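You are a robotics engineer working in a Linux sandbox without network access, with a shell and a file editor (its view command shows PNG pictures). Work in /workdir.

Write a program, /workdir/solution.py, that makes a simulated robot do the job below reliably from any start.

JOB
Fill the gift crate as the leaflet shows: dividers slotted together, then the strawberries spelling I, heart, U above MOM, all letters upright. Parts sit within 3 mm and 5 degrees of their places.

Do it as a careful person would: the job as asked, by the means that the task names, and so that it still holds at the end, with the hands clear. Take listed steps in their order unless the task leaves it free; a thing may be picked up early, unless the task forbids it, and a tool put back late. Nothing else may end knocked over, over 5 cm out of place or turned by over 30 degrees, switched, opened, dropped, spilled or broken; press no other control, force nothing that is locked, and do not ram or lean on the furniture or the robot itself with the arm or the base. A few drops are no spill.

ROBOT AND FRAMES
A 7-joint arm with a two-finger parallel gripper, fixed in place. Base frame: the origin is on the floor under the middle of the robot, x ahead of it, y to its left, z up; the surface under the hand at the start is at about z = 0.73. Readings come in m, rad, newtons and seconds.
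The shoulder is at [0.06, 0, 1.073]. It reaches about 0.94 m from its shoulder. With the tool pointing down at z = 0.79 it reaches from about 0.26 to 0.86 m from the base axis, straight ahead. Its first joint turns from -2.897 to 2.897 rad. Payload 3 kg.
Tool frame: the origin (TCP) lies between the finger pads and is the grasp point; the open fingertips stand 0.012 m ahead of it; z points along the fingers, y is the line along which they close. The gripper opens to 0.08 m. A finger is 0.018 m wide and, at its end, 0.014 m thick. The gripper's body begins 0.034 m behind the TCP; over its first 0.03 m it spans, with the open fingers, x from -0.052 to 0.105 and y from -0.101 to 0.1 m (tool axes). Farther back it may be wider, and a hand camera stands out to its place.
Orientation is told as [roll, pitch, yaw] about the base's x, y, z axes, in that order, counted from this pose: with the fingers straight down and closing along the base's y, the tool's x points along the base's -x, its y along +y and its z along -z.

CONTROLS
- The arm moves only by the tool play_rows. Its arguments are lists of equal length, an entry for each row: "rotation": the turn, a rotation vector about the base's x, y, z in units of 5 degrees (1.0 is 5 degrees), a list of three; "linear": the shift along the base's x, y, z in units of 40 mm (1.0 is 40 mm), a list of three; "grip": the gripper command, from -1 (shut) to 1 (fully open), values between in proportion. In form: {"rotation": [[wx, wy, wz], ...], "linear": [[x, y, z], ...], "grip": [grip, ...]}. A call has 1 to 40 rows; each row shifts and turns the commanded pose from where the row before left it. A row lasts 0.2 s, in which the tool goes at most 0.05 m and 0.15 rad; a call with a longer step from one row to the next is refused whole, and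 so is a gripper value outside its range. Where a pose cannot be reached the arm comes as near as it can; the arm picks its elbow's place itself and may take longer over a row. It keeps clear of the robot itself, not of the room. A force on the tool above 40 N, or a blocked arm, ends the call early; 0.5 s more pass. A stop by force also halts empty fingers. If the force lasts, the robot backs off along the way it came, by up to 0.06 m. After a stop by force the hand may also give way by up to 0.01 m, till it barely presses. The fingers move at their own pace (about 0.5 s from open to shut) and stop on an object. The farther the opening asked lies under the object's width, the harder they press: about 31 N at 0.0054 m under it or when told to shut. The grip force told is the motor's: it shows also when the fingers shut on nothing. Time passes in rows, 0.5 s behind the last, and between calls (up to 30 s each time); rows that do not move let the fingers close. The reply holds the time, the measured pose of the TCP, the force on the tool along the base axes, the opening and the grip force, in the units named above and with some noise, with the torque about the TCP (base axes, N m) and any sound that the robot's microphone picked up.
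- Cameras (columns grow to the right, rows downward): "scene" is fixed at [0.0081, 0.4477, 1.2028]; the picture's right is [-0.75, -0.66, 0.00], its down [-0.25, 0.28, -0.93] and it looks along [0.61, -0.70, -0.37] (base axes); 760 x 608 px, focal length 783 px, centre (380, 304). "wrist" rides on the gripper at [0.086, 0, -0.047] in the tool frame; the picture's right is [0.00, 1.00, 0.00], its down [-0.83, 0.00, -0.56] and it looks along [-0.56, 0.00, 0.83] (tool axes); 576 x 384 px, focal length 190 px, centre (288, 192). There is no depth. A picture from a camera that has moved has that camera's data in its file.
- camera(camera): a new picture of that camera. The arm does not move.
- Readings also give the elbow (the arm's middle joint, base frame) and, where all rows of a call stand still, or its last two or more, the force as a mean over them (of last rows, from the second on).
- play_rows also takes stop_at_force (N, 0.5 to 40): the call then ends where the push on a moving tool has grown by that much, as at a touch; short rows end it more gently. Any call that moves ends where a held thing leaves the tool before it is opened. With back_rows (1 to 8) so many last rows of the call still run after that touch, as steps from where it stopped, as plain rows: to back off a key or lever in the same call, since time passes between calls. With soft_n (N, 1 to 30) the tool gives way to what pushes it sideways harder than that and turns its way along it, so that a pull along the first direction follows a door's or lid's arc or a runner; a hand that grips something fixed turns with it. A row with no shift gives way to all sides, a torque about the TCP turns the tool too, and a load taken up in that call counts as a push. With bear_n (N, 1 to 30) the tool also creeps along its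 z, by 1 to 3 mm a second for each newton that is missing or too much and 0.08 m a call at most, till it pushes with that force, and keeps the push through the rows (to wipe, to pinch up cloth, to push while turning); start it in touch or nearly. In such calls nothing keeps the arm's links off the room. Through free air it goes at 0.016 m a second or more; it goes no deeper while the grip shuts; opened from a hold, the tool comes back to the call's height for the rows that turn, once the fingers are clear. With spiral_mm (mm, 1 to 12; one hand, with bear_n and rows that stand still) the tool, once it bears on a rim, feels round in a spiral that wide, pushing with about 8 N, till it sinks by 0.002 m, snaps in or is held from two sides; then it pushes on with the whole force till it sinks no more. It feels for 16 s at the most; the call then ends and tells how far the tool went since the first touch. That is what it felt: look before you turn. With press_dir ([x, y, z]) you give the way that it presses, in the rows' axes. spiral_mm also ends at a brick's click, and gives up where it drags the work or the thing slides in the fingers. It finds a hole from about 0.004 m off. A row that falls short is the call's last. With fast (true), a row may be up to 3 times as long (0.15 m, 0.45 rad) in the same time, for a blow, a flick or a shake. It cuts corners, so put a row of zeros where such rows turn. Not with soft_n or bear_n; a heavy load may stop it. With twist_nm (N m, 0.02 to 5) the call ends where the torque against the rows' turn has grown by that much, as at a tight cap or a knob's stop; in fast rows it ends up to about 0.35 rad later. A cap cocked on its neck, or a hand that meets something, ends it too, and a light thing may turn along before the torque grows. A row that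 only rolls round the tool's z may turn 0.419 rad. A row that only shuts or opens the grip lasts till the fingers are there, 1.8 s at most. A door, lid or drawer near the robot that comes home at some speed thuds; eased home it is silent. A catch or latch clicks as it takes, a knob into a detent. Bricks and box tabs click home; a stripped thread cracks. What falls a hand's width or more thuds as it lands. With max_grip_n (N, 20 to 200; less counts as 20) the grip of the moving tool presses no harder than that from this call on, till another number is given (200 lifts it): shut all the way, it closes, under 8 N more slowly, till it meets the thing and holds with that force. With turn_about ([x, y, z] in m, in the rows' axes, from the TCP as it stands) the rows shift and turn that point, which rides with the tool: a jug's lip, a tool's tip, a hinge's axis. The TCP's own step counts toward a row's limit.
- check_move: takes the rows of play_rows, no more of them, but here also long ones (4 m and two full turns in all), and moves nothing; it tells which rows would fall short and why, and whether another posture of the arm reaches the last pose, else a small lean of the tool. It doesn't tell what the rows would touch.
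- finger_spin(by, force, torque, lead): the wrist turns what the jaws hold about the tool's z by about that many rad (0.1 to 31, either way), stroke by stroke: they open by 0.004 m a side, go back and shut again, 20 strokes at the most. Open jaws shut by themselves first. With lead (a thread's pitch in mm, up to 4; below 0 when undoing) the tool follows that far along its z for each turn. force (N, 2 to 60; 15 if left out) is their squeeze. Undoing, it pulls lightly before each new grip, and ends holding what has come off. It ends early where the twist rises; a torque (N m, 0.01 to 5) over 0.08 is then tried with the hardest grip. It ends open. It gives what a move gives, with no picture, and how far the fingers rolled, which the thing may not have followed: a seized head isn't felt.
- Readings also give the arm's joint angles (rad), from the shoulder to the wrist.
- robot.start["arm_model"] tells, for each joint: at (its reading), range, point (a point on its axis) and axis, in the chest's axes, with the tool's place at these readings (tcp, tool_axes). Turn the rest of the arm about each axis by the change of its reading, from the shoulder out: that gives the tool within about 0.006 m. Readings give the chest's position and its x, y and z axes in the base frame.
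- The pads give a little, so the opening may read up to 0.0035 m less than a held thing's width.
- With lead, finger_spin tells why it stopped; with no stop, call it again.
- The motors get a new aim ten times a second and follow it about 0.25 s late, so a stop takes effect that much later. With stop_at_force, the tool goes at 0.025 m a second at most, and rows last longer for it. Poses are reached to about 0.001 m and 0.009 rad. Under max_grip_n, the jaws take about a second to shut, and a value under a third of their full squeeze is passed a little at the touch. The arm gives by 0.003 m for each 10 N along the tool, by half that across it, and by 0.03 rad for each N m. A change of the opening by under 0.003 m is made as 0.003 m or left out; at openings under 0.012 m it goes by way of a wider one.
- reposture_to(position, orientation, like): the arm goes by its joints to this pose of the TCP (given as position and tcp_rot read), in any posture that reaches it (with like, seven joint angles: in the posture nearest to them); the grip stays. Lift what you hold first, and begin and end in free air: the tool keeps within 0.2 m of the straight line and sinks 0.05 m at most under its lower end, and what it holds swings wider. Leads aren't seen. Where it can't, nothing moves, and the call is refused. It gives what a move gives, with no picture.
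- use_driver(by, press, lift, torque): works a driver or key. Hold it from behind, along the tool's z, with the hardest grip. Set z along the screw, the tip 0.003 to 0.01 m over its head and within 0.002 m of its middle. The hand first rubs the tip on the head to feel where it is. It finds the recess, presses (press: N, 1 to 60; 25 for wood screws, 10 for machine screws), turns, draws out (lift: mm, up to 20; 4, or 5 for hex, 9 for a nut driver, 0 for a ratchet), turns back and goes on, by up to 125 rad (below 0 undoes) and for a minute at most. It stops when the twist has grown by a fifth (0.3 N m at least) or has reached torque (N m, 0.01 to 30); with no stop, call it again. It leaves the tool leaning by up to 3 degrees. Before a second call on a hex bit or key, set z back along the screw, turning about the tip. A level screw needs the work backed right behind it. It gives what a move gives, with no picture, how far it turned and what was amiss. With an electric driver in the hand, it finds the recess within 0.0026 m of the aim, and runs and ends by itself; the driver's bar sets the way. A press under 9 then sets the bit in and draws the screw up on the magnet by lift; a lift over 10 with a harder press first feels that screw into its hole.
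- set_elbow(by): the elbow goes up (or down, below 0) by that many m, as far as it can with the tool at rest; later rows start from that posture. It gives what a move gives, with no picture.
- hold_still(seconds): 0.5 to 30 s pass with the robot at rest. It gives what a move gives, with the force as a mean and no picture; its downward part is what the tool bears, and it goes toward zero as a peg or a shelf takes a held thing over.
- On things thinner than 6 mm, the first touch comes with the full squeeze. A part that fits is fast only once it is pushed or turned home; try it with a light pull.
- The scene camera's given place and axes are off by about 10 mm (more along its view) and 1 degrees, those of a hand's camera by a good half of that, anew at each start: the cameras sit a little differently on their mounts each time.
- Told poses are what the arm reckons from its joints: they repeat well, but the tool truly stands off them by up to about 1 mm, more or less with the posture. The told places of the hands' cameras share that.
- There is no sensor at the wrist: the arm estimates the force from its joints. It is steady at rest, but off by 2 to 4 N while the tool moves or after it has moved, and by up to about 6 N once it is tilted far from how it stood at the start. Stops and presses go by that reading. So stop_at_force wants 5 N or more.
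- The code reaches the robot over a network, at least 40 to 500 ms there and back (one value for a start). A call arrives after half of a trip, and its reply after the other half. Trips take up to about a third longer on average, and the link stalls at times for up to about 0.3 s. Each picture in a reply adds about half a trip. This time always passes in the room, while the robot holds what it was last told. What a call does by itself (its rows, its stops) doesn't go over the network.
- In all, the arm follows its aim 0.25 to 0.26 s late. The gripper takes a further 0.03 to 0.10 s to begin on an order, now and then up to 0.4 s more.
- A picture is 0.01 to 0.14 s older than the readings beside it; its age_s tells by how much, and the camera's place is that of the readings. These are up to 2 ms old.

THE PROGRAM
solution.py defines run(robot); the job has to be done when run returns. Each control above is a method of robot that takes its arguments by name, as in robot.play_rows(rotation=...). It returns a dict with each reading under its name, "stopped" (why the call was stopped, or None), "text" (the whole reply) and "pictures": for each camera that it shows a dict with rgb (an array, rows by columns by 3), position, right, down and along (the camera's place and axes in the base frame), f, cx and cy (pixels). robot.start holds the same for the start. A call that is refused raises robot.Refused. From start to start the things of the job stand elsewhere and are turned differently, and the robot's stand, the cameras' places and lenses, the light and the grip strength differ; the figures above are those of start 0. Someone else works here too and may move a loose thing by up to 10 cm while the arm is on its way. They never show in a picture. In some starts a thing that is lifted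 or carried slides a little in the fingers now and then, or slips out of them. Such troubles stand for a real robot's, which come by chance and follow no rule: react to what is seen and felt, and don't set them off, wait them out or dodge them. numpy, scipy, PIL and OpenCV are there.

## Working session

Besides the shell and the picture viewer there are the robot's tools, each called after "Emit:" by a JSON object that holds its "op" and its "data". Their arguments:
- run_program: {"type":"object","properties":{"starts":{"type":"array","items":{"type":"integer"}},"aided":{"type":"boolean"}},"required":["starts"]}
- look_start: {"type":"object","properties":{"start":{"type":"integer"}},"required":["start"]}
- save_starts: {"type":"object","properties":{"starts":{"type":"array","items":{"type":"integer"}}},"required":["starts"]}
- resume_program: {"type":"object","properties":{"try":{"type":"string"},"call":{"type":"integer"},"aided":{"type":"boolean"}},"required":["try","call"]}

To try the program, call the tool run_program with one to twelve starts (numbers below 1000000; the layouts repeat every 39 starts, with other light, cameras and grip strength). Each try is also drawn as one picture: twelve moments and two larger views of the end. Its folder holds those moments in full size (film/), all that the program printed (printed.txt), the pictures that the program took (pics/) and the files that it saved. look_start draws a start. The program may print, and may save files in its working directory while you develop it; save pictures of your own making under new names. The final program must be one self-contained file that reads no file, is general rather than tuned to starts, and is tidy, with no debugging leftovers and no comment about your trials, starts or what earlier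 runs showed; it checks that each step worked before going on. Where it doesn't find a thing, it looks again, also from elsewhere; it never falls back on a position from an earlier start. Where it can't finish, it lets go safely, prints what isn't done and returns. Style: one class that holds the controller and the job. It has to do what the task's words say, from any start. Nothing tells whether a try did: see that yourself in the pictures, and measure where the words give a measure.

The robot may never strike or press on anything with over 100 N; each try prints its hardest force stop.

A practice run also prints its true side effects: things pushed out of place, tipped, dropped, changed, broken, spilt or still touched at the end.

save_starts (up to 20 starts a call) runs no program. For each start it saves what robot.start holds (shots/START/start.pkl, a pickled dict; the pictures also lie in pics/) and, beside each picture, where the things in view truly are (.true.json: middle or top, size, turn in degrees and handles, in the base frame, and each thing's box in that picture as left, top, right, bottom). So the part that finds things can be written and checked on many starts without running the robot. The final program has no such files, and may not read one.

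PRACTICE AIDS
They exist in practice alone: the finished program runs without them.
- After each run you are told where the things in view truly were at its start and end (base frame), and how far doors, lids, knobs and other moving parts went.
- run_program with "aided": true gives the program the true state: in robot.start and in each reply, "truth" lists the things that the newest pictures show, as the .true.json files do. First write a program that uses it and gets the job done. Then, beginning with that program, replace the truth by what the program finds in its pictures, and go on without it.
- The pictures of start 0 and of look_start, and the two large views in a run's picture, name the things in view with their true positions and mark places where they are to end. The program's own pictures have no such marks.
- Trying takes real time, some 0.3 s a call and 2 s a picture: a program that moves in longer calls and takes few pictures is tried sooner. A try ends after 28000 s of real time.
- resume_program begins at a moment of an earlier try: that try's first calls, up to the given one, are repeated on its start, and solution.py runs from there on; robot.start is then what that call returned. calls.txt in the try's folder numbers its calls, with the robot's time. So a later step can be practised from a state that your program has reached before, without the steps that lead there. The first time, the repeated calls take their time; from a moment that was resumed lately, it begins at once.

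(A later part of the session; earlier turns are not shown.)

```bash
cd /workdir && cat src/a_geo.py src/b_shapes.py
```

```text
"""Fills the gift crate: three dividers, then the berries I, heart, U above M, O, M.

Things are found by fitting models of their edges to the hand camera's pictures. Poses are
4 x 4 matrices in the base frame; a thing's origin is the middle of its underside.
"""
from itertools import product
from types import SimpleNamespace

import cv2
import numpy as np
from numpy.linalg import inv, norm
from scipy.interpolate import CubicSpline
from scipy.ndimage import gaussian_filter
from scipy.spatial import cKDTree
from scipy.spatial.transform import Rotation

MM = 1e-3
DEG = np.pi / 180
TABLE_Z = 0.73
SHOULDER = np.array([0.06, 0.0, 1.073])
UPPER_ARM, FOREARM = 0.3266, 0.3928
FINGERTIP = 12 * MM

CRATE_HALF = np.array([92, 76]) * MM
CRATE_INNER = np.array([82, 66]) * MM
CRATE_HEIGHT = 30 * MM
CRATE_FLOOR = 6 * MM
CRATE_REACH = 0.8
SLOT_X = 28 * MM
RACK_TOP = 8 * MM
RACK_PITCH = 40 * MM
DIVIDER_HEIGHT = 24 * MM
BERRY_AXIS = 19.5 * MM
BERRY_WIDEST = 8 * MM
SURE = 0.6


# ---------------------------------------------------------------- geometry

def turn(x=0.0, y=0.0, z=0.0):
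    return cv2.Rodrigues(np.array([x, y, z], float))[0]


def frame(rotation=None, position=(0, 0, 0)):
    pose = np.eye(4)
    pose[:3, 3] = position
    if rotation is not None:
        pose[:3, :3] = rotation
    return pose


def level(x, y, z, yaw=0.0):
    return frame(turn(z=yaw), (x, y, z))


def raised(pose, by):
    return level(0, 0, by) @ pose


def from_twist(twist):
    return frame(turn(*twist[3:]), twist[:3])


def to_twist(pose):
    return np.r_[pose[:3, 3], Rotation.from_matrix(pose[:3, :3]).as_rotvec()]


def apply(pose, points):
    return np.asarray(points) @ pose[:3, :3].T + pose[:3, 3]


def unit(vectors):
    return vectors / np.maximum(norm(vectors, axis=-1, keepdims=True), 1e-12)


def wrap(angle):
    return (angle + np.pi) % (2 * np.pi) - np.pi


def yaw_of(pose):
    return np.arctan2(pose[1, 0] - pose[0, 1], pose[0, 0] + pose[1, 1])


def tilt_of(pose):
    return np.arccos(np.clip(pose[2, 2], -1, 1))


def apart(a, b):
    """Level distance between two poses."""
    return norm(a[:2, 3] - b[:2, 3])


def swing_between(a, b):
    return norm(to_twist(inv(a) @ b)[3:])


def azimuth(point):
    return np.arctan2(point[1] - SHOULDER[1], point[0] - SHOULDER[0])


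def box(x0, x1, y0, y1, z0, z1):
    return np.sort(np.array([[x0, y0, z0], [x1, y1, z1]]), axis=0)


def blocked(points, eye, boxes):
    """Which of the points have one of the boxes between them and the eye."""
    ray = eye - points
    ray = np.where(np.abs(ray) < 1e-9, 1e-9, ray)[:, None]
    a = (boxes[:, 0] + 1e-4 - points[:, None]) / ray
    b = (boxes[:, 1] - 1e-4 - points[:, None]) / ray
    enter, leave = np.minimum(a, b).max(2), np.maximum(a, b).min(2)
    return ((enter < leave) & (leave > 0) & (enter < 1)).any(1)


def gap_to_boxes(points, boxes):
    """The least distance from any of the points to any of the boxes, below zero for a point inside."""
    outside = np.maximum(boxes[:, 0] - points[:, None], points[:, None] - boxes[:, 1])
    return (norm(np.maximum(outside, 0), axis=2) + np.minimum(outside.max(2), 0)).min()


def corners_of(boxes):
    return np.stack([np.where(ends, boxes[:, 1], boxes[:, 0]) for ends in product((0, 1), repeat=3)], 1)


# ---------------------------------------------------------------- shapes of the things

def along_lines(lines, step):
    """Points and their directions along straight lines given by their two ends."""
    points, directions = [], []
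    for start, end, *own_step in lines:
        start, span = np.array(start, float), np.subtract(end, start)
        count = max(1, round(norm(span) / (own_step[0] if own_step else step)))
        points.append(start + np.outer((np.arange(count) + 0.5) / count, span))
        directions.append(np.tile(unit(span), (count, 1)))
    return np.vstack(points), np.vstack(directions)


def crate_shape():
    (x, y), (xi, yi), top, floor = CRATE_HALF, CRATE_INNER, CRATE_HEIGHT, CRATE_FLOOR
    mouth, slot = 6 * MM, 2.2 * MM
    lines = []
    for a, b in product((1, -1), repeat=2):
        for z in (0, top):
            lines += [((0, a * y, z), (b * x, a * y, z)), ((a * x, 0, z), (a * x, b * y, z))]
        lines += [((0, a * yi, floor), (b * xi, a * yi, floor), 10 * MM),
                  ((a * xi, 0, floor), (a * xi, b * yi, floor), 10 * MM),
                  ((a * xi, b * mouth, top), (a * xi, b * yi, top)),
                  ((0, a * yi, top), (b * (SLOT_X - mouth), a * yi, top)),
                  ((b * (SLOT_X + mouth), a * yi, top), (b * xi, a * yi, top)),
                  ((a * x, b * y, 0), (a * x, b * y, top))]
        sides = [(a * xi, b * slot), (b * (SLOT_X - slot), a * yi), (b * (SLOT_X + slot), a * yi)]
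        lines += [((u, v, floor + 3 * MM), (u, v, top - 5 * MM)) for u, v in sides]
    points, directions = along_lines(lines, 5 * MM)
    walls = [box(-x, x, a * yi, a * y, 0, top) for a in (1, -1)]
    walls += [box(a * xi, a * x, -y, y, 0, top) for a in (1, -1)]
    return SimpleNamespace(name="crate", points=points, directions=directions, body=None,
                           solid=points[points[:, 2] > floor], plate=box(-x, x, -y, y, 0, floor),
                           boxes=np.array(walls + [box(-x, x, -y, y, 0, floor)]))


def rack_shape():
    x, y = 95 * MM, 60 * MM
    lines = [line for a in (1, -1) for z in (0, RACK_TOP)
             for line in (((-x, a * y, z), (x, a * y, z)), ((a * x, -y, z), (a * x, y, z)))]
    points, directions = along_lines(lines, 5 * MM)
    cleats = [(side * u * MM, k * RACK_PITCH + v * MM, RACK_TOP + 8 * MM)
              for side, u, k, v in product((1, -1), (47, 55, 63), (-1, 0, 1), (-9, -3, 3, 9))]
    plate = box(-x, x, -y, y, 0, RACK_TOP)
    return SimpleNamespace(name="rack", points=points, directions=directions, body=None,
                           solid=np.vstack([cleats, points]), plate=plate, boxes=np.array([plate]))


def leaflet_shape():
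    """A board that leans back from its front edge, where its origin lies."""
    x, depth, top = 0.21, 0.15, 0.265
    steps = [box(-x, x, (k + 0.5) / 12 * depth, depth, 0, (k + 0.45) / 12 * top) for k in range(12)]
    board = [(u, v * depth, v * top) for u in np.linspace(-x, x, 29) for v in np.linspace(0, 1, 21)]
    return SimpleNamespace(name="leaflet", body=None, solid=np.array(board), boxes=np.array(steps))


def divider_shape(name, length, notches, notched_edge):
    """A slat along x whose notches reach from one edge (0 below, 1 above) to its middle."""
    x, y, top = length / 2, 2 * MM, DIVIDER_HEIGHT
    cuts = [-x] + [notch + side * 5 * MM for notch in notches for side in (-1, 1)] + [x]
    rim, back = (0, top) if notched_edge == 0 else (top, 0)
    lines, sides = [], []
    for a in (1, -1):
        lines += [((u, a * y, rim), (v, a * y, rim)) for u, v in zip(cuts[::2], cuts[1::2])]
        lines += [((-x, a * y, back), (x, a * y, back))]
        lines += [((a * x, -0.6 * y, z), (a * x, 0.6 * y, z), 0.6 * MM) for z in (0, top)]
        lines += [((a * x, b * y, 0), (a * x, b * y, top), 3 * MM) for b in (1, -1)]
        sides += [((notch + b * 2.2 * MM, a * y, 0.85 * rim + 0.15 * back),
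                   (notch + b * 2.2 * MM, a * y, 0.55 * rim + 0.45 * back), 2.4 * MM)
                  for notch in notches for b in (1, -1)]
    points, directions = along_lines(lines + sides, 5 * MM)
    middle = np.array([0, 0, top / 2])
    faces = np.sign(points - middle) * (np.abs(points - middle) > np.array([x, y, top / 2]) - 1e-6)
    return SimpleNamespace(
        name=name, points=points, directions=directions, faces=faces, notches=along_lines(sides, MM)[0],
        body=None, solid=points, length=length, middle=middle, boxes=np.array([box(-x, x, -y, y, 0, top)]))


def evenly_around(count):
    """Directions spread evenly over the sphere."""
    z, angle = np.linspace(-1, 1, count), np.arange(count) * np.pi * (3 - np.sqrt(5))
    return np.c_[np.sqrt(1 - z ** 2) * np.cos(angle), np.sqrt(1 - z ** 2) * np.sin(angle), z]


def egg_radius(y):
    return np.interp(y, EGG_Y, EGG_RADII)


def cup_radii(z):
    return CUP_FOOT + np.multiply.outer(z / CUP_HEIGHT, CUP_RIM - CUP_FOOT)


def oval(radii, z, count):
    angle = np.arange(count) * 2 * np.pi / count
    return np.c_[radii[0] * np.cos(angle), radii[1] * np.sin(angle), np.full(count, z)]


def behind_berry(points, towards):
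    """Which of a berry's own points its egg or its cup hides in these directions."""
    x, y, z = (points[:, None] + np.arange(1, 46, 2)[:, None] * MM * towards[..., None, :]).transpose(2, 0, 1)
    wall = np.hypot(*(np.stack([x, y], -1) / cup_radii(np.clip(z, 0, CUP_HEIGHT))).transpose(2, 0, 1))
    in_cup = (z > 0.3 * MM) & (z < CUP_HEIGHT - 0.3 * MM) & (wall < 0.97)
    return (in_cup | (np.hypot(x, z - BERRY_AXIS) < egg_radius(y) - 0.6 * MM)).any(1)


def berry_form():
    """What all berries share: an egg that lies along y in an oval cup, with leaves at +y. Its skin is
    a sample of the surface, with the area that each point shows towards each of the DIRECTIONS."""
    spokes = oval((1, 1), 0, 40)[:, [0, 2, 1]]
    egg = EGG_RADII[:, None, None] * spokes + np.c_[0 * EGG_Y, EGG_Y, 0 * EGG_Y + BERRY_AXIS][:, None]
    egg_normals = unit(spokes - np.gradient(EGG_RADII, EGG_Y)[:, None, None] * np.array([0, 1, 0]))
    egg, egg_normals = egg.reshape(-1, 3), egg_normals.reshape(-1, 3)
    ball = evenly_around(170)
    on_egg = (unit(egg - [0, 0, BERRY_AXIS]) @ ball.T).argmax(0)
    on_egg = on_egg[egg[on_egg, 2] > CUP_HEIGHT]
    wall = np.vstack([oval(cup_radii(z), z, 22) for z in np.array([2, 6, 10]) * MM])
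    foot = np.vstack([oval(CUP_FOOT * size, 0, count) for size, count in ((0.2, 3), (0.55, 9), (0.88, 16))])
    gap = np.vstack([oval(CUP_RIM * size, CUP_HEIGHT, 26) for size in (0.76, 0.93)])
    gap = gap[np.hypot(gap[:, 0], CUP_HEIGHT - BERRY_AXIS) > egg_radius(gap[:, 1])]
    leaves = np.vstack([spokes[::5] * r * MM + [0, (21.5 + 0.4 * r) * MM, BERRY_AXIS] for r in (5, 11)])
    parts = [(COAT, egg[on_egg], egg_normals[on_egg], 25), (CUP, wall, unit(wall * [1, 0.7, 0] - [0, 0, 9 * MM]), 25),
             (CUP, foot, [0, 0, -1], 32), (GAP, gap, [0, 0, 1], 18), (LEAF, leaves, [0, 0, 0], 10)]
    skin = np.vstack([points for _, points, _, _ in parts])
    kinds = np.concatenate([[kind] * len(points) for kind, points, _, _ in parts])
    facing = np.vstack([np.broadcast_to(normals, points.shape) * area for _, points, normals, area in parts])
    shown = np.where(kinds == LEAF, 10, np.maximum(DIRECTIONS @ facing.T, 0))
    shown *= np.array([~behind_berry(skin, direction) for direction in DIRECTIONS])
    solid = np.vstack([skin[kinds != GAP], oval(CUP_RIM, CUP_HEIGHT, 30)])
    hull = np.vstack([egg[1::2], leaves] + [oval(cup_radii(z), z, 40) for z in np.linspace(0, CUP_HEIGHT, 4)])
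    return SimpleNamespace(body=egg, body_normals=egg_normals, skin=skin, kinds=kinds, solid=solid, hull=hull,
                           shown=(shown / shown.sum(1).mean()).astype(np.float32), middle=np.array([0, 0, 17 * MM]),
                           boxes=np.array([box(-18, 18, -6, 21, 0, 32), box(-11, 11, -24, 27, 0, 38)]) * MM)


def berry_shape(name, letter_sign, colour, strokes):
    """A berry with a raised letter that is lighter (+1) or darker (-1) than its coat. Strokes are
    given in mm as seen from above."""
    def on_coat(flat):
        r = egg_radius(flat[:, 1]) + 0.6 * MM
        return np.c_[flat, BERRY_AXIS + np.sqrt(r ** 2 - flat[:, 0] ** 2)]

    lines = [(a, b) for stroke in strokes for a, b in zip(stroke, stroke[1:])]
    flat, flat_directions = along_lines(np.array(lines) * MM, 1.2 * MM)
    points, body, normals = on_coat(flat), BERRY.body, BERRY.body_normals
    to_letter = norm(body[:, None] - points, axis=2)
    bare = (to_letter.min(1) > 3 * MM) & (body[:, 2] > 17 * MM) & (np.abs(body[:, 1] + 2 * MM) < 19 * MM)
    return SimpleNamespace(
        **vars(BERRY), name=name, points=points, normals=normals[to_letter.argmin(0)],
        directions=unit(on_coat(flat + 1e-4 * flat_directions) - points), letter_sign=letter_sign,
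        colour=np.array(colour), coat=body[bare][::3], coat_normals=normals[bare][::3])


def finger_boxes(opening, margin=0.0):
    """The fingers in the hand's frame: the pads, and the wider parts behind them."""
    gap = opening / 2
    boxes = [box(-x, x, side * (gap + y0), side * (gap + y1), z0, z1) for side in (1, -1)
             for x, y0, y1, z0, z1 in np.array([(9, 0, 14, -12, 10), (11, 4, 22, 6, 22),
                                                (12, 2, 30, 20, 50)]) * MM]
    return np.array(boxes) + np.array([[-margin], [margin]])


def hand_boxes(opening):
    body, camera = box(-40, 52, -101, 101, 34, 120), box(-108, -40, -25, 25, 30, 90)
    wrist = box(-70, 70, -70, 70, 120, 300)
    return np.vstack([finger_boxes(opening), np.array([body, camera, wrist]) * MM])


def thing(shape, pose, sure=True):
    return SimpleNamespace(shape=shape, pose=pose, sure=sure)


def is_divider(shape):
    return shape is LONG or shape is SHORT


def mirrored(half):
    return [half, [(-x, y) for x, y in half]]


DIRECTIONS = evenly_around(1200)
NEAREST_DIRECTION = cKDTree(DIRECTIONS)
BERRY_SWEEP = np.linspace(0, np.pi, 33)
EGG_Y = -23.5 * MM + 43.5 * MM * (1 - np.cos(BERRY_SWEEP)) / 2
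EGG_RADII = CubicSpline(np.linspace(0, np.pi, 9), [0, 4.7, 9.1, 13.0, 16.1, 17.3, 16.1, 10.9, 0],
                        bc_type="natural")(BERRY_SWEEP) * MM
CUP_FOOT, CUP_RIM, CUP_HEIGHT = np.array([16, 20]) * MM, np.array([20.5, 25]) * MM, 11 * MM
COAT, CUP, GAP, LEAF, LETTER = range(5)
CUP_COLOUR, GAP_COLOUR = np.array([0.35, -0.06, -1.25]), np.array([0.25, 0.05, -1.95])
LEAF_COLOUR, SLAT_COLOUR = np.array([0.05, -0.35, -1.1]), np.array([0.26, -0.17, -0.25])
BERRY = berry_form()
CRATE = crate_shape()
RACK = rack_shape()
LEAFLET = leaflet_shape()
LONG = divider_shape("long divider", 172 * MM, (-SLOT_X, SLOT_X), 1)
SHORT = divider_shape("short divider", 140 * MM, (0,), 0)
BERRY_I = berry_shape("berry I", -1, (0.135, 0.11, 0.15), [
    [(0, -5), (0, 13.2)], [(-5.4, -5), (5.4, -5)], [(-5.4, 13.2), (5.4, 13.2)]])
BERRY_HEART = berry_shape("berry heart", 1, (0.95, 0.13, -0.6), mirrored(
    [(0, 8.3), (0.9, 10.6), (3.6, 12.8), (7.6, 12.0), (9.6, 8.2), (7.8, 3.4), (1.0, -3.2), (0, -5)]))
BERRY_U = berry_shape("berry U", -1, (0.40, 0.24, -0.05), mirrored(
    [(7.3, 13.2), (7.3, 1.0), (6.3, -2.0), (3.7, -4.2), (0, -5)]))
BERRY_M = berry_shape("berry M", 1, (0.27, 0.04, -0.9), mirrored([(8.2, -6), (8.2, 13.3), (0, 0.3)]))
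BERRY_O = berry_shape("berry O", -1, (0.34, -0.21, -0.35), mirrored(
    [(7.3 * np.sin(a), 4.1 + 9.1 * np.cos(a)) for a in np.linspace(0, np.pi, 9)]))
BERRIES = (BERRY_I, BERRY_HEART, BERRY_U, BERRY_M, BERRY_O)
```

```bash
cd /workdir && cat src/c_vision.py
```

```text
# ---------------------------------------------------------------- pictures

def make_view(picture, mount=np.eye(4)):
    """A picture with its camera; mount is the camera's true pose within its told one. Light and colour are
    told relative to the table, which is the least red of the large surfaces whatever the camera's cast."""
    axes = np.array([picture[key] for key in ("right", "down", "along")], float).T
    told = frame(Rotation.from_matrix(axes).as_matrix(), picture["position"])
    image = np.asarray(picture["rgb"], np.float32)
    logs = np.log(cv2.GaussianBlur(image, (0, 0), 0.7) + 10)
    chroma = logs[..., ::2] - logs[..., 1:2]
    lit = logs[..., 1] > np.median(logs[..., 1]) - 0.6
    table = np.median(logs[lit & (chroma[..., 0] < np.percentile(chroma[lit, 0], 10) + 0.07)], axis=0)
    return SimpleNamespace(
        image=image, light=logs.mean(2) - table.mean(), chroma=chroma - (table[::2] - table[1]),
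        told=told, pose=told @ mount, focal=float(picture["f"]), screens=[], slopes={},
        centre=np.array([picture["cx"], picture["cy"]]) - 0.5, size=np.array(image.shape[1::-1]))


def screened(view, things):
    """The same view, in which these things are known to hide what lies behind them."""
    screens = view.screens + [(each.pose, each.shape.boxes) for each in things]
    return SimpleNamespace(**{**vars(view), "screens": screens})


def project(view, points):
    """Pixels of points given in the camera's frame."""
    return points[..., :2] / np.maximum(points[..., 2:], 1e-3) * view.focal + view.centre


def sample(image, pixels, how=cv2.INTER_LINEAR):
    grid = pixels.reshape(len(pixels), -1, 2).astype(np.float32)
    return cv2.remap(image, grid, None, how).reshape(pixels.shape[:-1] + image.shape[2:])


def in_sight(view, pose, points):
    """Which of a thing's points are in the picture and behind none of the view's screens."""
    local = apply(inv(view.pose) @ pose, points)
    pixels = project(view, local)
    seen = (local[:, 2] > 0.02) & (pixels > 4).all(1) & (pixels < view.size - 5).all(1)
    for place, boxes in view.screens:
        back = inv(place)
        seen &= ~blocked(apply(back @ pose, points), (back @ view.pose)[:3, 3], boxes)
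    return seen


def berry_edges(shape, camera):
    """The egg's outline, the cup's rim and foot, and both flanks of the letter's strokes, as this
    camera sees them."""
    local = apply(camera, shape.body)
    hull = cv2.convexHull((local[:, :2] / local[:, 2:]).astype(np.float32), returnPoints=False)
    ring = shape.body[hull[:, 0]]
    ring = np.vstack([ring, ring[:1]])
    eye = inv(camera)[:3, 3]
    arc = np.r_[0, np.cumsum(norm(np.diff(unit(ring - eye), axis=0), axis=1))]
    even = np.linspace(0, arc[-1], 64, endpoint=False)
    rings = [np.stack([np.interp(even, arc, ring[:, k]) for k in range(3)], -1),
             oval(CUP_RIM, CUP_HEIGHT, 44), oval(CUP_FOOT, 0, 32)]
    outline = np.vstack(rings)
    ahead = np.vstack([unit(np.roll(each, -1, 0) - np.roll(each, 1, 0)) for each in rings])
    bare = ~behind_berry(outline, unit(eye - outline)) & (outline[:, 1] < 18.5 * MM)
    bare[:64] &= rings[0][:, 2] > CUP_HEIGHT
    bare[-32:] &= eye[2] < 0
    sight = unit(shape.points - eye)
    facing = (sight * shape.normals).sum(1) < -0.3
    stroke, direction = shape.points[facing], shape.directions[facing]
    aside = 1.2 * MM * unit(np.cross(direction, sight[facing]))
    points = np.vstack([outline[bare], stroke + aside, stroke - aside])
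    directions = np.vstack([ahead[bare], direction, -direction])
    signs = np.r_[np.zeros(bare.sum()), np.full(2 * len(stroke), -shape.letter_sign)]
    free = norm(points[:, None] - shape.points, axis=2).min(1) > 1.1 * MM
    return points[free], directions[free], signs[free]


def visible_edges(view, shape, pose):
    """Edge points of a thing with their pixels, normals and the sign of the step in brightness
    along the normal (0 where either may be)."""
    camera = inv(view.pose) @ pose
    if shape.body is None:
        own = ~blocked(shape.points, inv(camera)[:3, 3], shape.boxes)
        points, directions, signs = shape.points[own], shape.directions[own], np.zeros(own.sum())
    else:
        points, directions, signs = berry_edges(shape, camera)
    pixels = project(view, apply(camera, points))
    ahead = project(view, apply(camera, points + MM * directions)) - pixels
    scale = view.focal * MM / np.maximum(apply(camera, points)[:, 2], 1e-3)
    seen = in_sight(view, pose, points) & (norm(ahead, axis=1) > 0.15 * scale)
    return points[seen], pixels[seen], unit(ahead[seen, ::-1] * [1, -1]), signs[seen]


def match_edges(view, shape, pose, reach):
    """Looks for the picture's edges within reach (pixels) of the model's."""
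    points, pixels, normals, signs = visible_edges(view, shape, pose)
    if not len(points):
        return SimpleNamespace(points=points, pixels=pixels, normals=normals, offsets=np.zeros(0), weights=np.zeros(0))
    steps = np.arange(-reach - 1, reach + 1.01, 0.5)
    tangents = normals[:, ::-1] * [1, -1]
    grid = (pixels[:, None, None] + steps[:, None, None] * normals[:, None, None]
            + np.array([[-1], [0], [1]]) * tangents[:, None, None])
    colours = sample(view.image, grid, cv2.INTER_CUBIC).mean(2)
    change = colours[:, 2:] - colours[:, :-2]
    strength = np.where(signs[:, None] == 0, norm(change, axis=2), signs[:, None] * change.sum(2) / 1.7)
    before, here, after = strength[:, :-2], strength[:, 1:-1], strength[:, 2:]
    steps = steps[2:-2]
    merit = np.where((here > before) & (here >= after), here, 0) / (1 + (steps / (0.6 * reach)) ** 2)
    best = np.arange(len(points)), merit.argmax(1)
    bend = np.minimum(before[best] - 2 * here[best] + after[best], -1e-6)
    offsets = steps[best[1]] + np.clip(0.25 * (before[best] - after[best]) / bend, -0.5, 0.5)
    weights = np.clip((here[best] - 4) / 8, 0, 1) * (merit[best] > 0)
    return SimpleNamespace(points=points, pixels=pixels + offsets[:, None] * normals,
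                           normals=normals, offsets=offsets, weights=weights)


def edge_equations(view, match, camera, softness):
    """Misfits of matched edges, their robust weights, and how they change with a twist of the
    thing and with a twist of the camera."""
    local = apply(camera, match.points)
    misfit = ((project(view, local) - match.pixels) * match.normals).sum(1)
    pull = np.c_[match.normals, -(match.normals * local[:, :2]).sum(1) / local[:, 2]]
    pull *= view.focal / local[:, 2:]
    own = pull @ camera[:3, :3]
    weights = match.weights / (1 + (misfit / softness) ** 2)
    return misfit, weights, np.c_[own, np.cross(match.points, own)], -np.c_[pull, np.cross(local, pull)]


def fit(views, shape, pose, freedom, reaches=(4, 3, 2, 2)):
    """Refines a pose on the edges in the views. Freedom tells how far (mm, degrees, in the
    thing's axes) it is expected to lie from the given pose. The quality is the share of the
    model's edges that the pictures bear out."""
    prior = pose
    stiffness = np.diag(1 / (np.array(freedom) * [MM, MM, MM, DEG, DEG, DEG]) ** 2)
    for reach in reaches:
        matches = [match_edges(view, shape, pose, reach) for view in views]
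        for _ in range(4):
            normal, drive = stiffness.copy(), -stiffness @ to_twist(inv(prior) @ pose)
            for view, match in zip(views, matches):
                misfit, weights, slope, _ = edge_equations(view, match, inv(view.pose) @ pose, reach / 4)
                normal += slope.T @ (slope * weights[:, None])
                drive -= slope.T @ (misfit * weights)
            pose = pose @ from_twist(np.linalg.solve(normal, drive))
    matches = [match_edges(view, shape, pose, 2) for view in views]
    good = np.concatenate([m.weights * (np.abs(m.offsets) < 0.9) for m in matches])
    points = np.vstack([m.points for m in matches])
    return SimpleNamespace(shape=shape, pose=pose, sure=True, view_count=len(views), matches=matches,
                           points=points, good=good, quality=good.sum() / max(len(good), 30))


def slope_images(view, blur):
    """Slopes of the brightness and of the colour, as a vector and as a tensor, kept below one."""
    if blur not in view.slopes:
        smooth = cv2.GaussianBlur(np.dstack([view.light, view.chroma]), (0, 0), blur)
        gx, gy = (cv2.Sobel(smooth, cv2.CV_32F, *order) * blur / 8 for order in ((1, 0), (0, 1)))
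        xx, xy, yy = (gx * gx).sum(2), (gx * gy).sum(2), (gy * gy).sum(2)
        size = xx + yy + 0.04 ** 2
        view.slopes[blur] = (np.dstack([gx[..., 0], gy[..., 0]]) / np.sqrt(size)[..., None],
                             np.dstack([xx - yy, 2 * xy]) / size[..., None])
    return view.slopes[blur]


def level_grid(radius, step):
    line = np.arange(-(radius // step), radius // step + 1) * step
    return np.array([(x, y, 0) for x in line for y in line if np.hypot(x, y) <= radius])


def search(view, shape, poses, radius, keep=1):
    """Shifts each pose over a level grid and returns those whose edges agree best."""
    distance = max((inv(view.pose) @ poses[0])[2, 3], 0.05)
    step = max(1.2 * distance / view.focal, radius / 12)
    vector, tensor = slope_images(view, 1.0 if step < 2 * distance / view.focal else 2.0)
    shifts, ranked = level_grid(radius, step), []
    for pose in poses:
        points, _, normals, signs = visible_edges(view, shape, pose)
        if len(points) < 20:
            continue
        every = slice(None, None, 1 + len(points) // 150)
        points, (nx, ny), signs = points[every], normals[every].T, signs[every]
        pixels = project(view, apply(inv(view.pose) @ pose, points) + (shifts @ view.pose[:3, :3])[:, None])
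        merit = (sample(tensor, pixels) * np.c_[nx * nx - ny * ny, 2 * nx * ny]).sum(2)
        if signs.any():
            merit = np.where(signs == 0, merit, signs * (sample(vector, pixels) * np.c_[nx, ny]).sum(2))
        merit = merit.sum(1) / (len(points) + 10)
        ranked.append((merit.max(), frame(None, shifts[merit.argmax()]) @ pose))
    return [pose for _, pose in sorted(ranked, key=lambda entry: -entry[0])[:keep]]


def from_above(view, image, z, step):
    """The image laid on the level plane at z within the arm's reach, and each cell's place."""
    x, y = np.meshgrid(np.arange(0.0, 1.05, step), np.arange(-0.95, 0.95, step), indexing="ij")
    places = np.dstack([x, y, 0 * x + z])
    local = apply(inv(view.pose), places)
    pixels = np.where(local[..., 2:] > 0.02, project(view, local), -9)
    return sample(image, pixels), places


def disc_mean(image, radius):
    x, y = np.mgrid[-int(radius):int(radius) + 1, -int(radius):int(radius) + 1]
    disc = (np.hypot(x, y) <= radius).astype(np.float32)
    return cv2.filter2D(image, -1, disc / disc.sum())


def peaks(view, merit, places, least, spacing, count):
    """The places of the highest peaks that are in sight and about within the arm's reach."""
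    high = (merit > least) & (norm(places[..., :2] - SHOULDER[:2], axis=2) < 0.97)
    places = places[high][np.argsort(-merit[high])]
    places, found = places[in_sight(view, np.eye(4), places)], []
    while len(found) < count and len(places):
        found.append(places[0])
        places = places[norm(places - places[0], axis=1) > spacing]
    return found


def woodness(view):
    return np.clip((view.chroma[..., 0] - view.chroma[..., 1] - 0.25) / 0.15, 0, 1)


def greenness(view):
    return np.clip((0.11 - view.chroma[..., 0]) / 0.05, 0, 1) * (view.chroma[..., 1] > -0.12)


def best_of(fits):
    return max(filter(None, fits), key=lambda found: found.quality, default=None)


def distinct(fits, spacing):
    """The fits from best to worst, without those that lie on a better one."""
    kept = []
    for found in sorted(fits, key=lambda each: -each.quality):
        if all(apart(found.pose, other.pose) > spacing for other in kept):
            kept.append(found)
    return kept


def find_crate_near(view, pose, radius, calibrated=True):
    """Before the camera is calibrated, the crate may also seem to stand too high or too low."""
    heights = [0] if calibrated else np.arange(-20, 21, 4) * MM
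    freedom = (30, 30, 0.5, 0.1, 0.1, 20) if calibrated else (30, 30, 10, 2, 2, 20)
    poses = [pose @ level(0, 0, z, yaw * DEG) for z in heights for yaw in (-2, 0, 2)]
    return best_of(fit([view], CRATE, start, freedom, (5, 3, 2, 2))
                   for start in search(view, CRATE, poses, radius, keep=1 if calibrated else 6))


def is_real_crate(view, found):
    """Unlike its pictures on the leaflet, the crate stands within reach, and its rim is wood. Most of it has
    to be in sight."""
    if not found or len(found.good) < 150 or norm(found.pose[:2, 3] - SHOULDER[:2]) > CRATE_REACH:
        return False
    top = found.points[found.points[:, 2] > CRATE_HEIGHT - MM]
    rim = top[(np.abs(top[:, :2]) > CRATE_HALF - MM).any(1)] * [0.94, 0.94, 1]
    return len(rim) > 20 and sample(woodness(view), project(view, apply(inv(view.pose) @ found.pose, rim))).mean() > 0.6


def find_crate(view, calibrated=True):
    wood, places = from_above(view, woodness(view), TABLE_Z + CRATE_HEIGHT / 2, 5 * MM)
    merit = disc_mean(wood, 14) - 0.5 * disc_mean(wood, 30)
    merit *= norm(places[..., :2] - SHOULDER[:2], axis=2) < CRATE_REACH
    best = None
    for x, y, _ in peaks(view, merit, places, 0.3, 0.07, 5):
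        poses = [level(x, y, TABLE_Z, yaw) for yaw in np.arange(0, 180, 4) * DEG]
        fits = [find_crate_near(view, start, 15 * MM, calibrated)
                for start in search(view, CRATE, poses, 30 * MM, keep=2)]
        best = best_of([best] + [found for found in fits if is_real_crate(view, found)])
        if best and best.quality > 0.85:
            break
    return best


def find_leaflet(view, near):
    """The leaflet's front edge has paper behind it, and bare table before it and at its ends."""
    along = np.linspace(-0.2, 0.2, 41)
    paper = [(x, 6 * MM, 10 * MM) for x in along]
    bare = [(x, -8 * MM, 0) for x in along] + [(x, y * MM, 0) for x in (-0.23, 0.23) for y in range(0, 30, 4)]
    paper += [(x, y * MM, 1.77 * y * MM) for x in (-0.204, 0.204) for y in range(8, 100, 8)]
    green = greenness(view)
    white = (1 - green) * (1 - woodness(view)) * (view.light > -0.15)
    shifts, best = level_grid(0.2, 6 * MM), (0.55, None)
    for yaw in np.arange(-44, 45, 2) * DEG:
        pose = level(*near[:2], TABLE_Z, azimuth(near) - np.pi / 2 + yaw)
        merit = sum(sample(image, project(view, apply(inv(view.pose), apply(pose, points) + shifts[:, None]))).mean(1)
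                    for image, points in ((white - green, paper), (green - white, bare))) / 2
        if merit.max() > best[0]:
            best = merit.max(), frame(None, shifts[merit.argmax()]) @ pose
    return best[1]


def find_divider_near(view, pose, radius):
    """An upright divider that stands about at this pose; its length tells which kind it is."""
    fits = {}
    for shape in (LONG, SHORT):
        for start in search(view, shape, [pose @ level(0, 0, 0, yaw * DEG) for yaw in (-2, 0, 2)], radius):
            fits[shape.name] = fit([view], shape, start, (10, 10, 0.5, 0.5, 0.3, 5), (3, 2, 2))
    found = fits.get(LONG.name)
    if found:
        ends = [found.good[side * found.points[:, 0] > SHORT.length / 2 + 3 * MM] for side in (1, -1)]
        if min(end.mean() if len(end) else 1 for end in ends) < 0.55:
            found = fits.get(SHORT.name)
    if not found or found.quality < 0.7:
        return None
    top = [(x, 0, DIVIDER_HEIGHT - MM) for x in np.linspace(-0.45, 0.45, 15) * found.shape.length]
    chroma = sample(view.chroma, project(view, apply(inv(view.pose) @ found.pose, top)))
    return found if np.median(chroma[:, 0]) < SLAT_COLOUR[0] + 0.1 else None


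def rack_slots(rack):
    return [thing(LONG, rack @ level(0, k * RACK_PITCH, RACK_TOP)) for k in (-1, 0, 1)]


def find_dividers_in(view, rack):
    slots = rack_slots(rack)
    fits = [find_divider_near(screened(view, [other for other in slots if other is not slot]), slot.pose, 8 * MM)
            for slot in slots]
    return [found for found in fits if found]


def find_rack(view, crate):
    wood, places = from_above(view, woodness(view), TABLE_Z + RACK_TOP, 5 * MM)
    wood *= (np.abs(apply(inv(crate), places)[..., :2]) > CRATE_HALF + 15 * MM).any(2)
    fits = []
    for x, y, _ in peaks(view, disc_mean(wood, 11) - 0.5 * disc_mean(wood, 26), places, 0.2, 0.06, 4):
        poses = [level(x, y, TABLE_Z, yaw) for yaw in np.arange(0, 180, 3) * DEG]
        fits += [fit([screened(view, rack_slots(start))], RACK, start, (30, 30, 0.5, 0.1, 0.1, 20), (5, 3, 2, 2))
                 for start in search(view, RACK, poses, 45 * MM, keep=3)]
    return best_of(fits)


def colour_misfit(shape, chroma, light):
    """Squared distance from a berry's colour, in units of its usual spread."""
    spread = 0.045 + 0.09 * np.abs(shape.colour[:2])
    return (((chroma - shape.colour[:2]) / spread) ** 2).sum(-1) + ((light - shape.colour[2]) / 0.4) ** 2


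def likeness(view, shape, pose):
    """How well the picture shows the berry's letter on its coat, from 0 to 1, whichever side the light is on."""
    camera = inv(view.pose) @ pose
    seen = [points[((unit(inv(camera)[:3, 3] - points) * normals).sum(1) > 0.35) & in_sight(view, pose, points)]
            for points, normals in ((shape.coat, shape.coat_normals), (shape.points, shape.normals))]
    if min(map(len, seen)) < 8:
        return 0.0
    pixels = [project(view, apply(camera, points)) for points in seen]
    lights = [sample(view.light, each) for each in pixels]
    terms = [np.c_[points, np.ones(len(points))] for points in seen]
    shading = np.linalg.lstsq(terms[0], lights[0], rcond=None)[0]
    coat, letter = (light - term @ shading for light, term in zip(lights, terms))
    even = (colour_misfit(shape, sample(view.chroma, pixels[0]), lights[0]) < 14) & (np.abs(coat) < 0.3)
    contrast = np.clip(shape.letter_sign * (letter - coat[:, None]) / 0.25, -1, 1).mean()
    return max(contrast, 0) * min(1, even.mean() / 0.9)


def fit_berry(view, shape, pose):
    found = fit([view], shape, pose, (8, 8, 3, 2, 2, 15), (3, 2, 2, 2))
    found.quality *= likeness(view, shape, found.pose)
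    return found


def find_berry_near(view, shape, place, radius):
    """An upright berry near this place, whichever way it is turned."""
    poses = [level(*place, yaw) for yaw in np.arange(0, 360, 10) * DEG]
    starts = [search(view, shape, poses[k:k + 6], radius) for k in range(0, 36, 6)]
    return best_of(fit_berry(view, shape, start[0]) for start in starts if start)


def roundness(view, z, step):
    """For each level place, how much of a berry-sized ring of edges lies around it."""
    colours, _ = from_above(view, np.dstack([view.light, 2 * view.chroma]), z, step)
    gx, gy = (cv2.Sobel(colours, cv2.CV_32F, *order) / 8 for order in ((1, 0), (0, 1)))
    xx, xy, yy = (gx * gx).sum(2), (gx * gy).sum(2), (gy * gy).sum(2)
    size = xx + yy + 0.05 ** 2
    y, x = np.mgrid[-12:13, -12:13]
    ring = np.exp(-((np.hypot(x, y) * step - 21 * MM) / (5 * MM)) ** 2)
    angle = 2 * np.arctan2(y, x)
    return (cv2.filter2D((xx - yy) / size, -1, ring * np.cos(angle))
            + cv2.filter2D(2 * xy / size, -1, ring * np.sin(angle))) / ring.sum()


def find_berries(view, wanted):
    """The likeliest upright berries in the view, no more of each kind than are wanted."""
    z, step, berries = TABLE_Z + 2 * MM, 2.5 * MM, []
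    rings = np.clip(roundness(view, z + BERRY_AXIS, step), 0, 0.4)
    for shape in BERRIES:
        count, fits = sum(each is shape for each in wanted), []
        likely = np.exp(-colour_misfit(shape, view.chroma, view.light) / 6).astype(np.float32)
        likely, places = from_above(view, likely, z + BERRY_AXIS, step)
        for x, y, _ in peaks(view, disc_mean(likely, 5.5) * rings, places, 0.03, 0.03, 6):
            if sum(found.quality > SURE for found in fits) >= count:
                break
            found = find_berry_near(view, shape, (x, y, z), 14 * MM)
            fits = distinct(fits + [found] * bool(found and found.quality > 0.3), 20 * MM)
        berries += fits[:count]
    return distinct(berries, 20 * MM)


def solve_mount(views, matches, crate):
    """The camera's mount and the crate's pose that explain all views of the crate at once, with
    the worst view's misfit in pixels."""
    mount, start = np.eye(4), level(*crate[:2, 3], TABLE_Z, yaw_of(crate))
    stiffness = np.diag(1 / (np.array([6, 6, 6, 1, 1, 1, 50, 50, 0.3, 0.1, 0.1, 20])
                             * np.tile([MM, MM, MM, DEG, DEG, DEG], 2)) ** 2)
    for softness in (30, 10, 3, 1, 1, 0.5, 0.5, 0.5):
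        normal, worst = stiffness.copy(), 0.0
        drive = -stiffness @ np.r_[to_twist(mount), to_twist(inv(start) @ crate)]
        for view, match in zip(views, matches):
            misfit, weights, own, camera = edge_equations(view, match, inv(view.told @ mount) @ crate, softness)
            slope = np.c_[camera, own]
            normal += slope.T @ (slope * weights[:, None])
            drive -= slope.T @ (misfit * weights)
            worst = max(worst, np.percentile(np.abs(misfit[match.weights > 0.5]), 70))
        step = np.linalg.solve(normal, drive)
        mount, crate = mount @ from_twist(step[:6]), crate @ from_twist(step[6:])
    return mount, crate, worst
```

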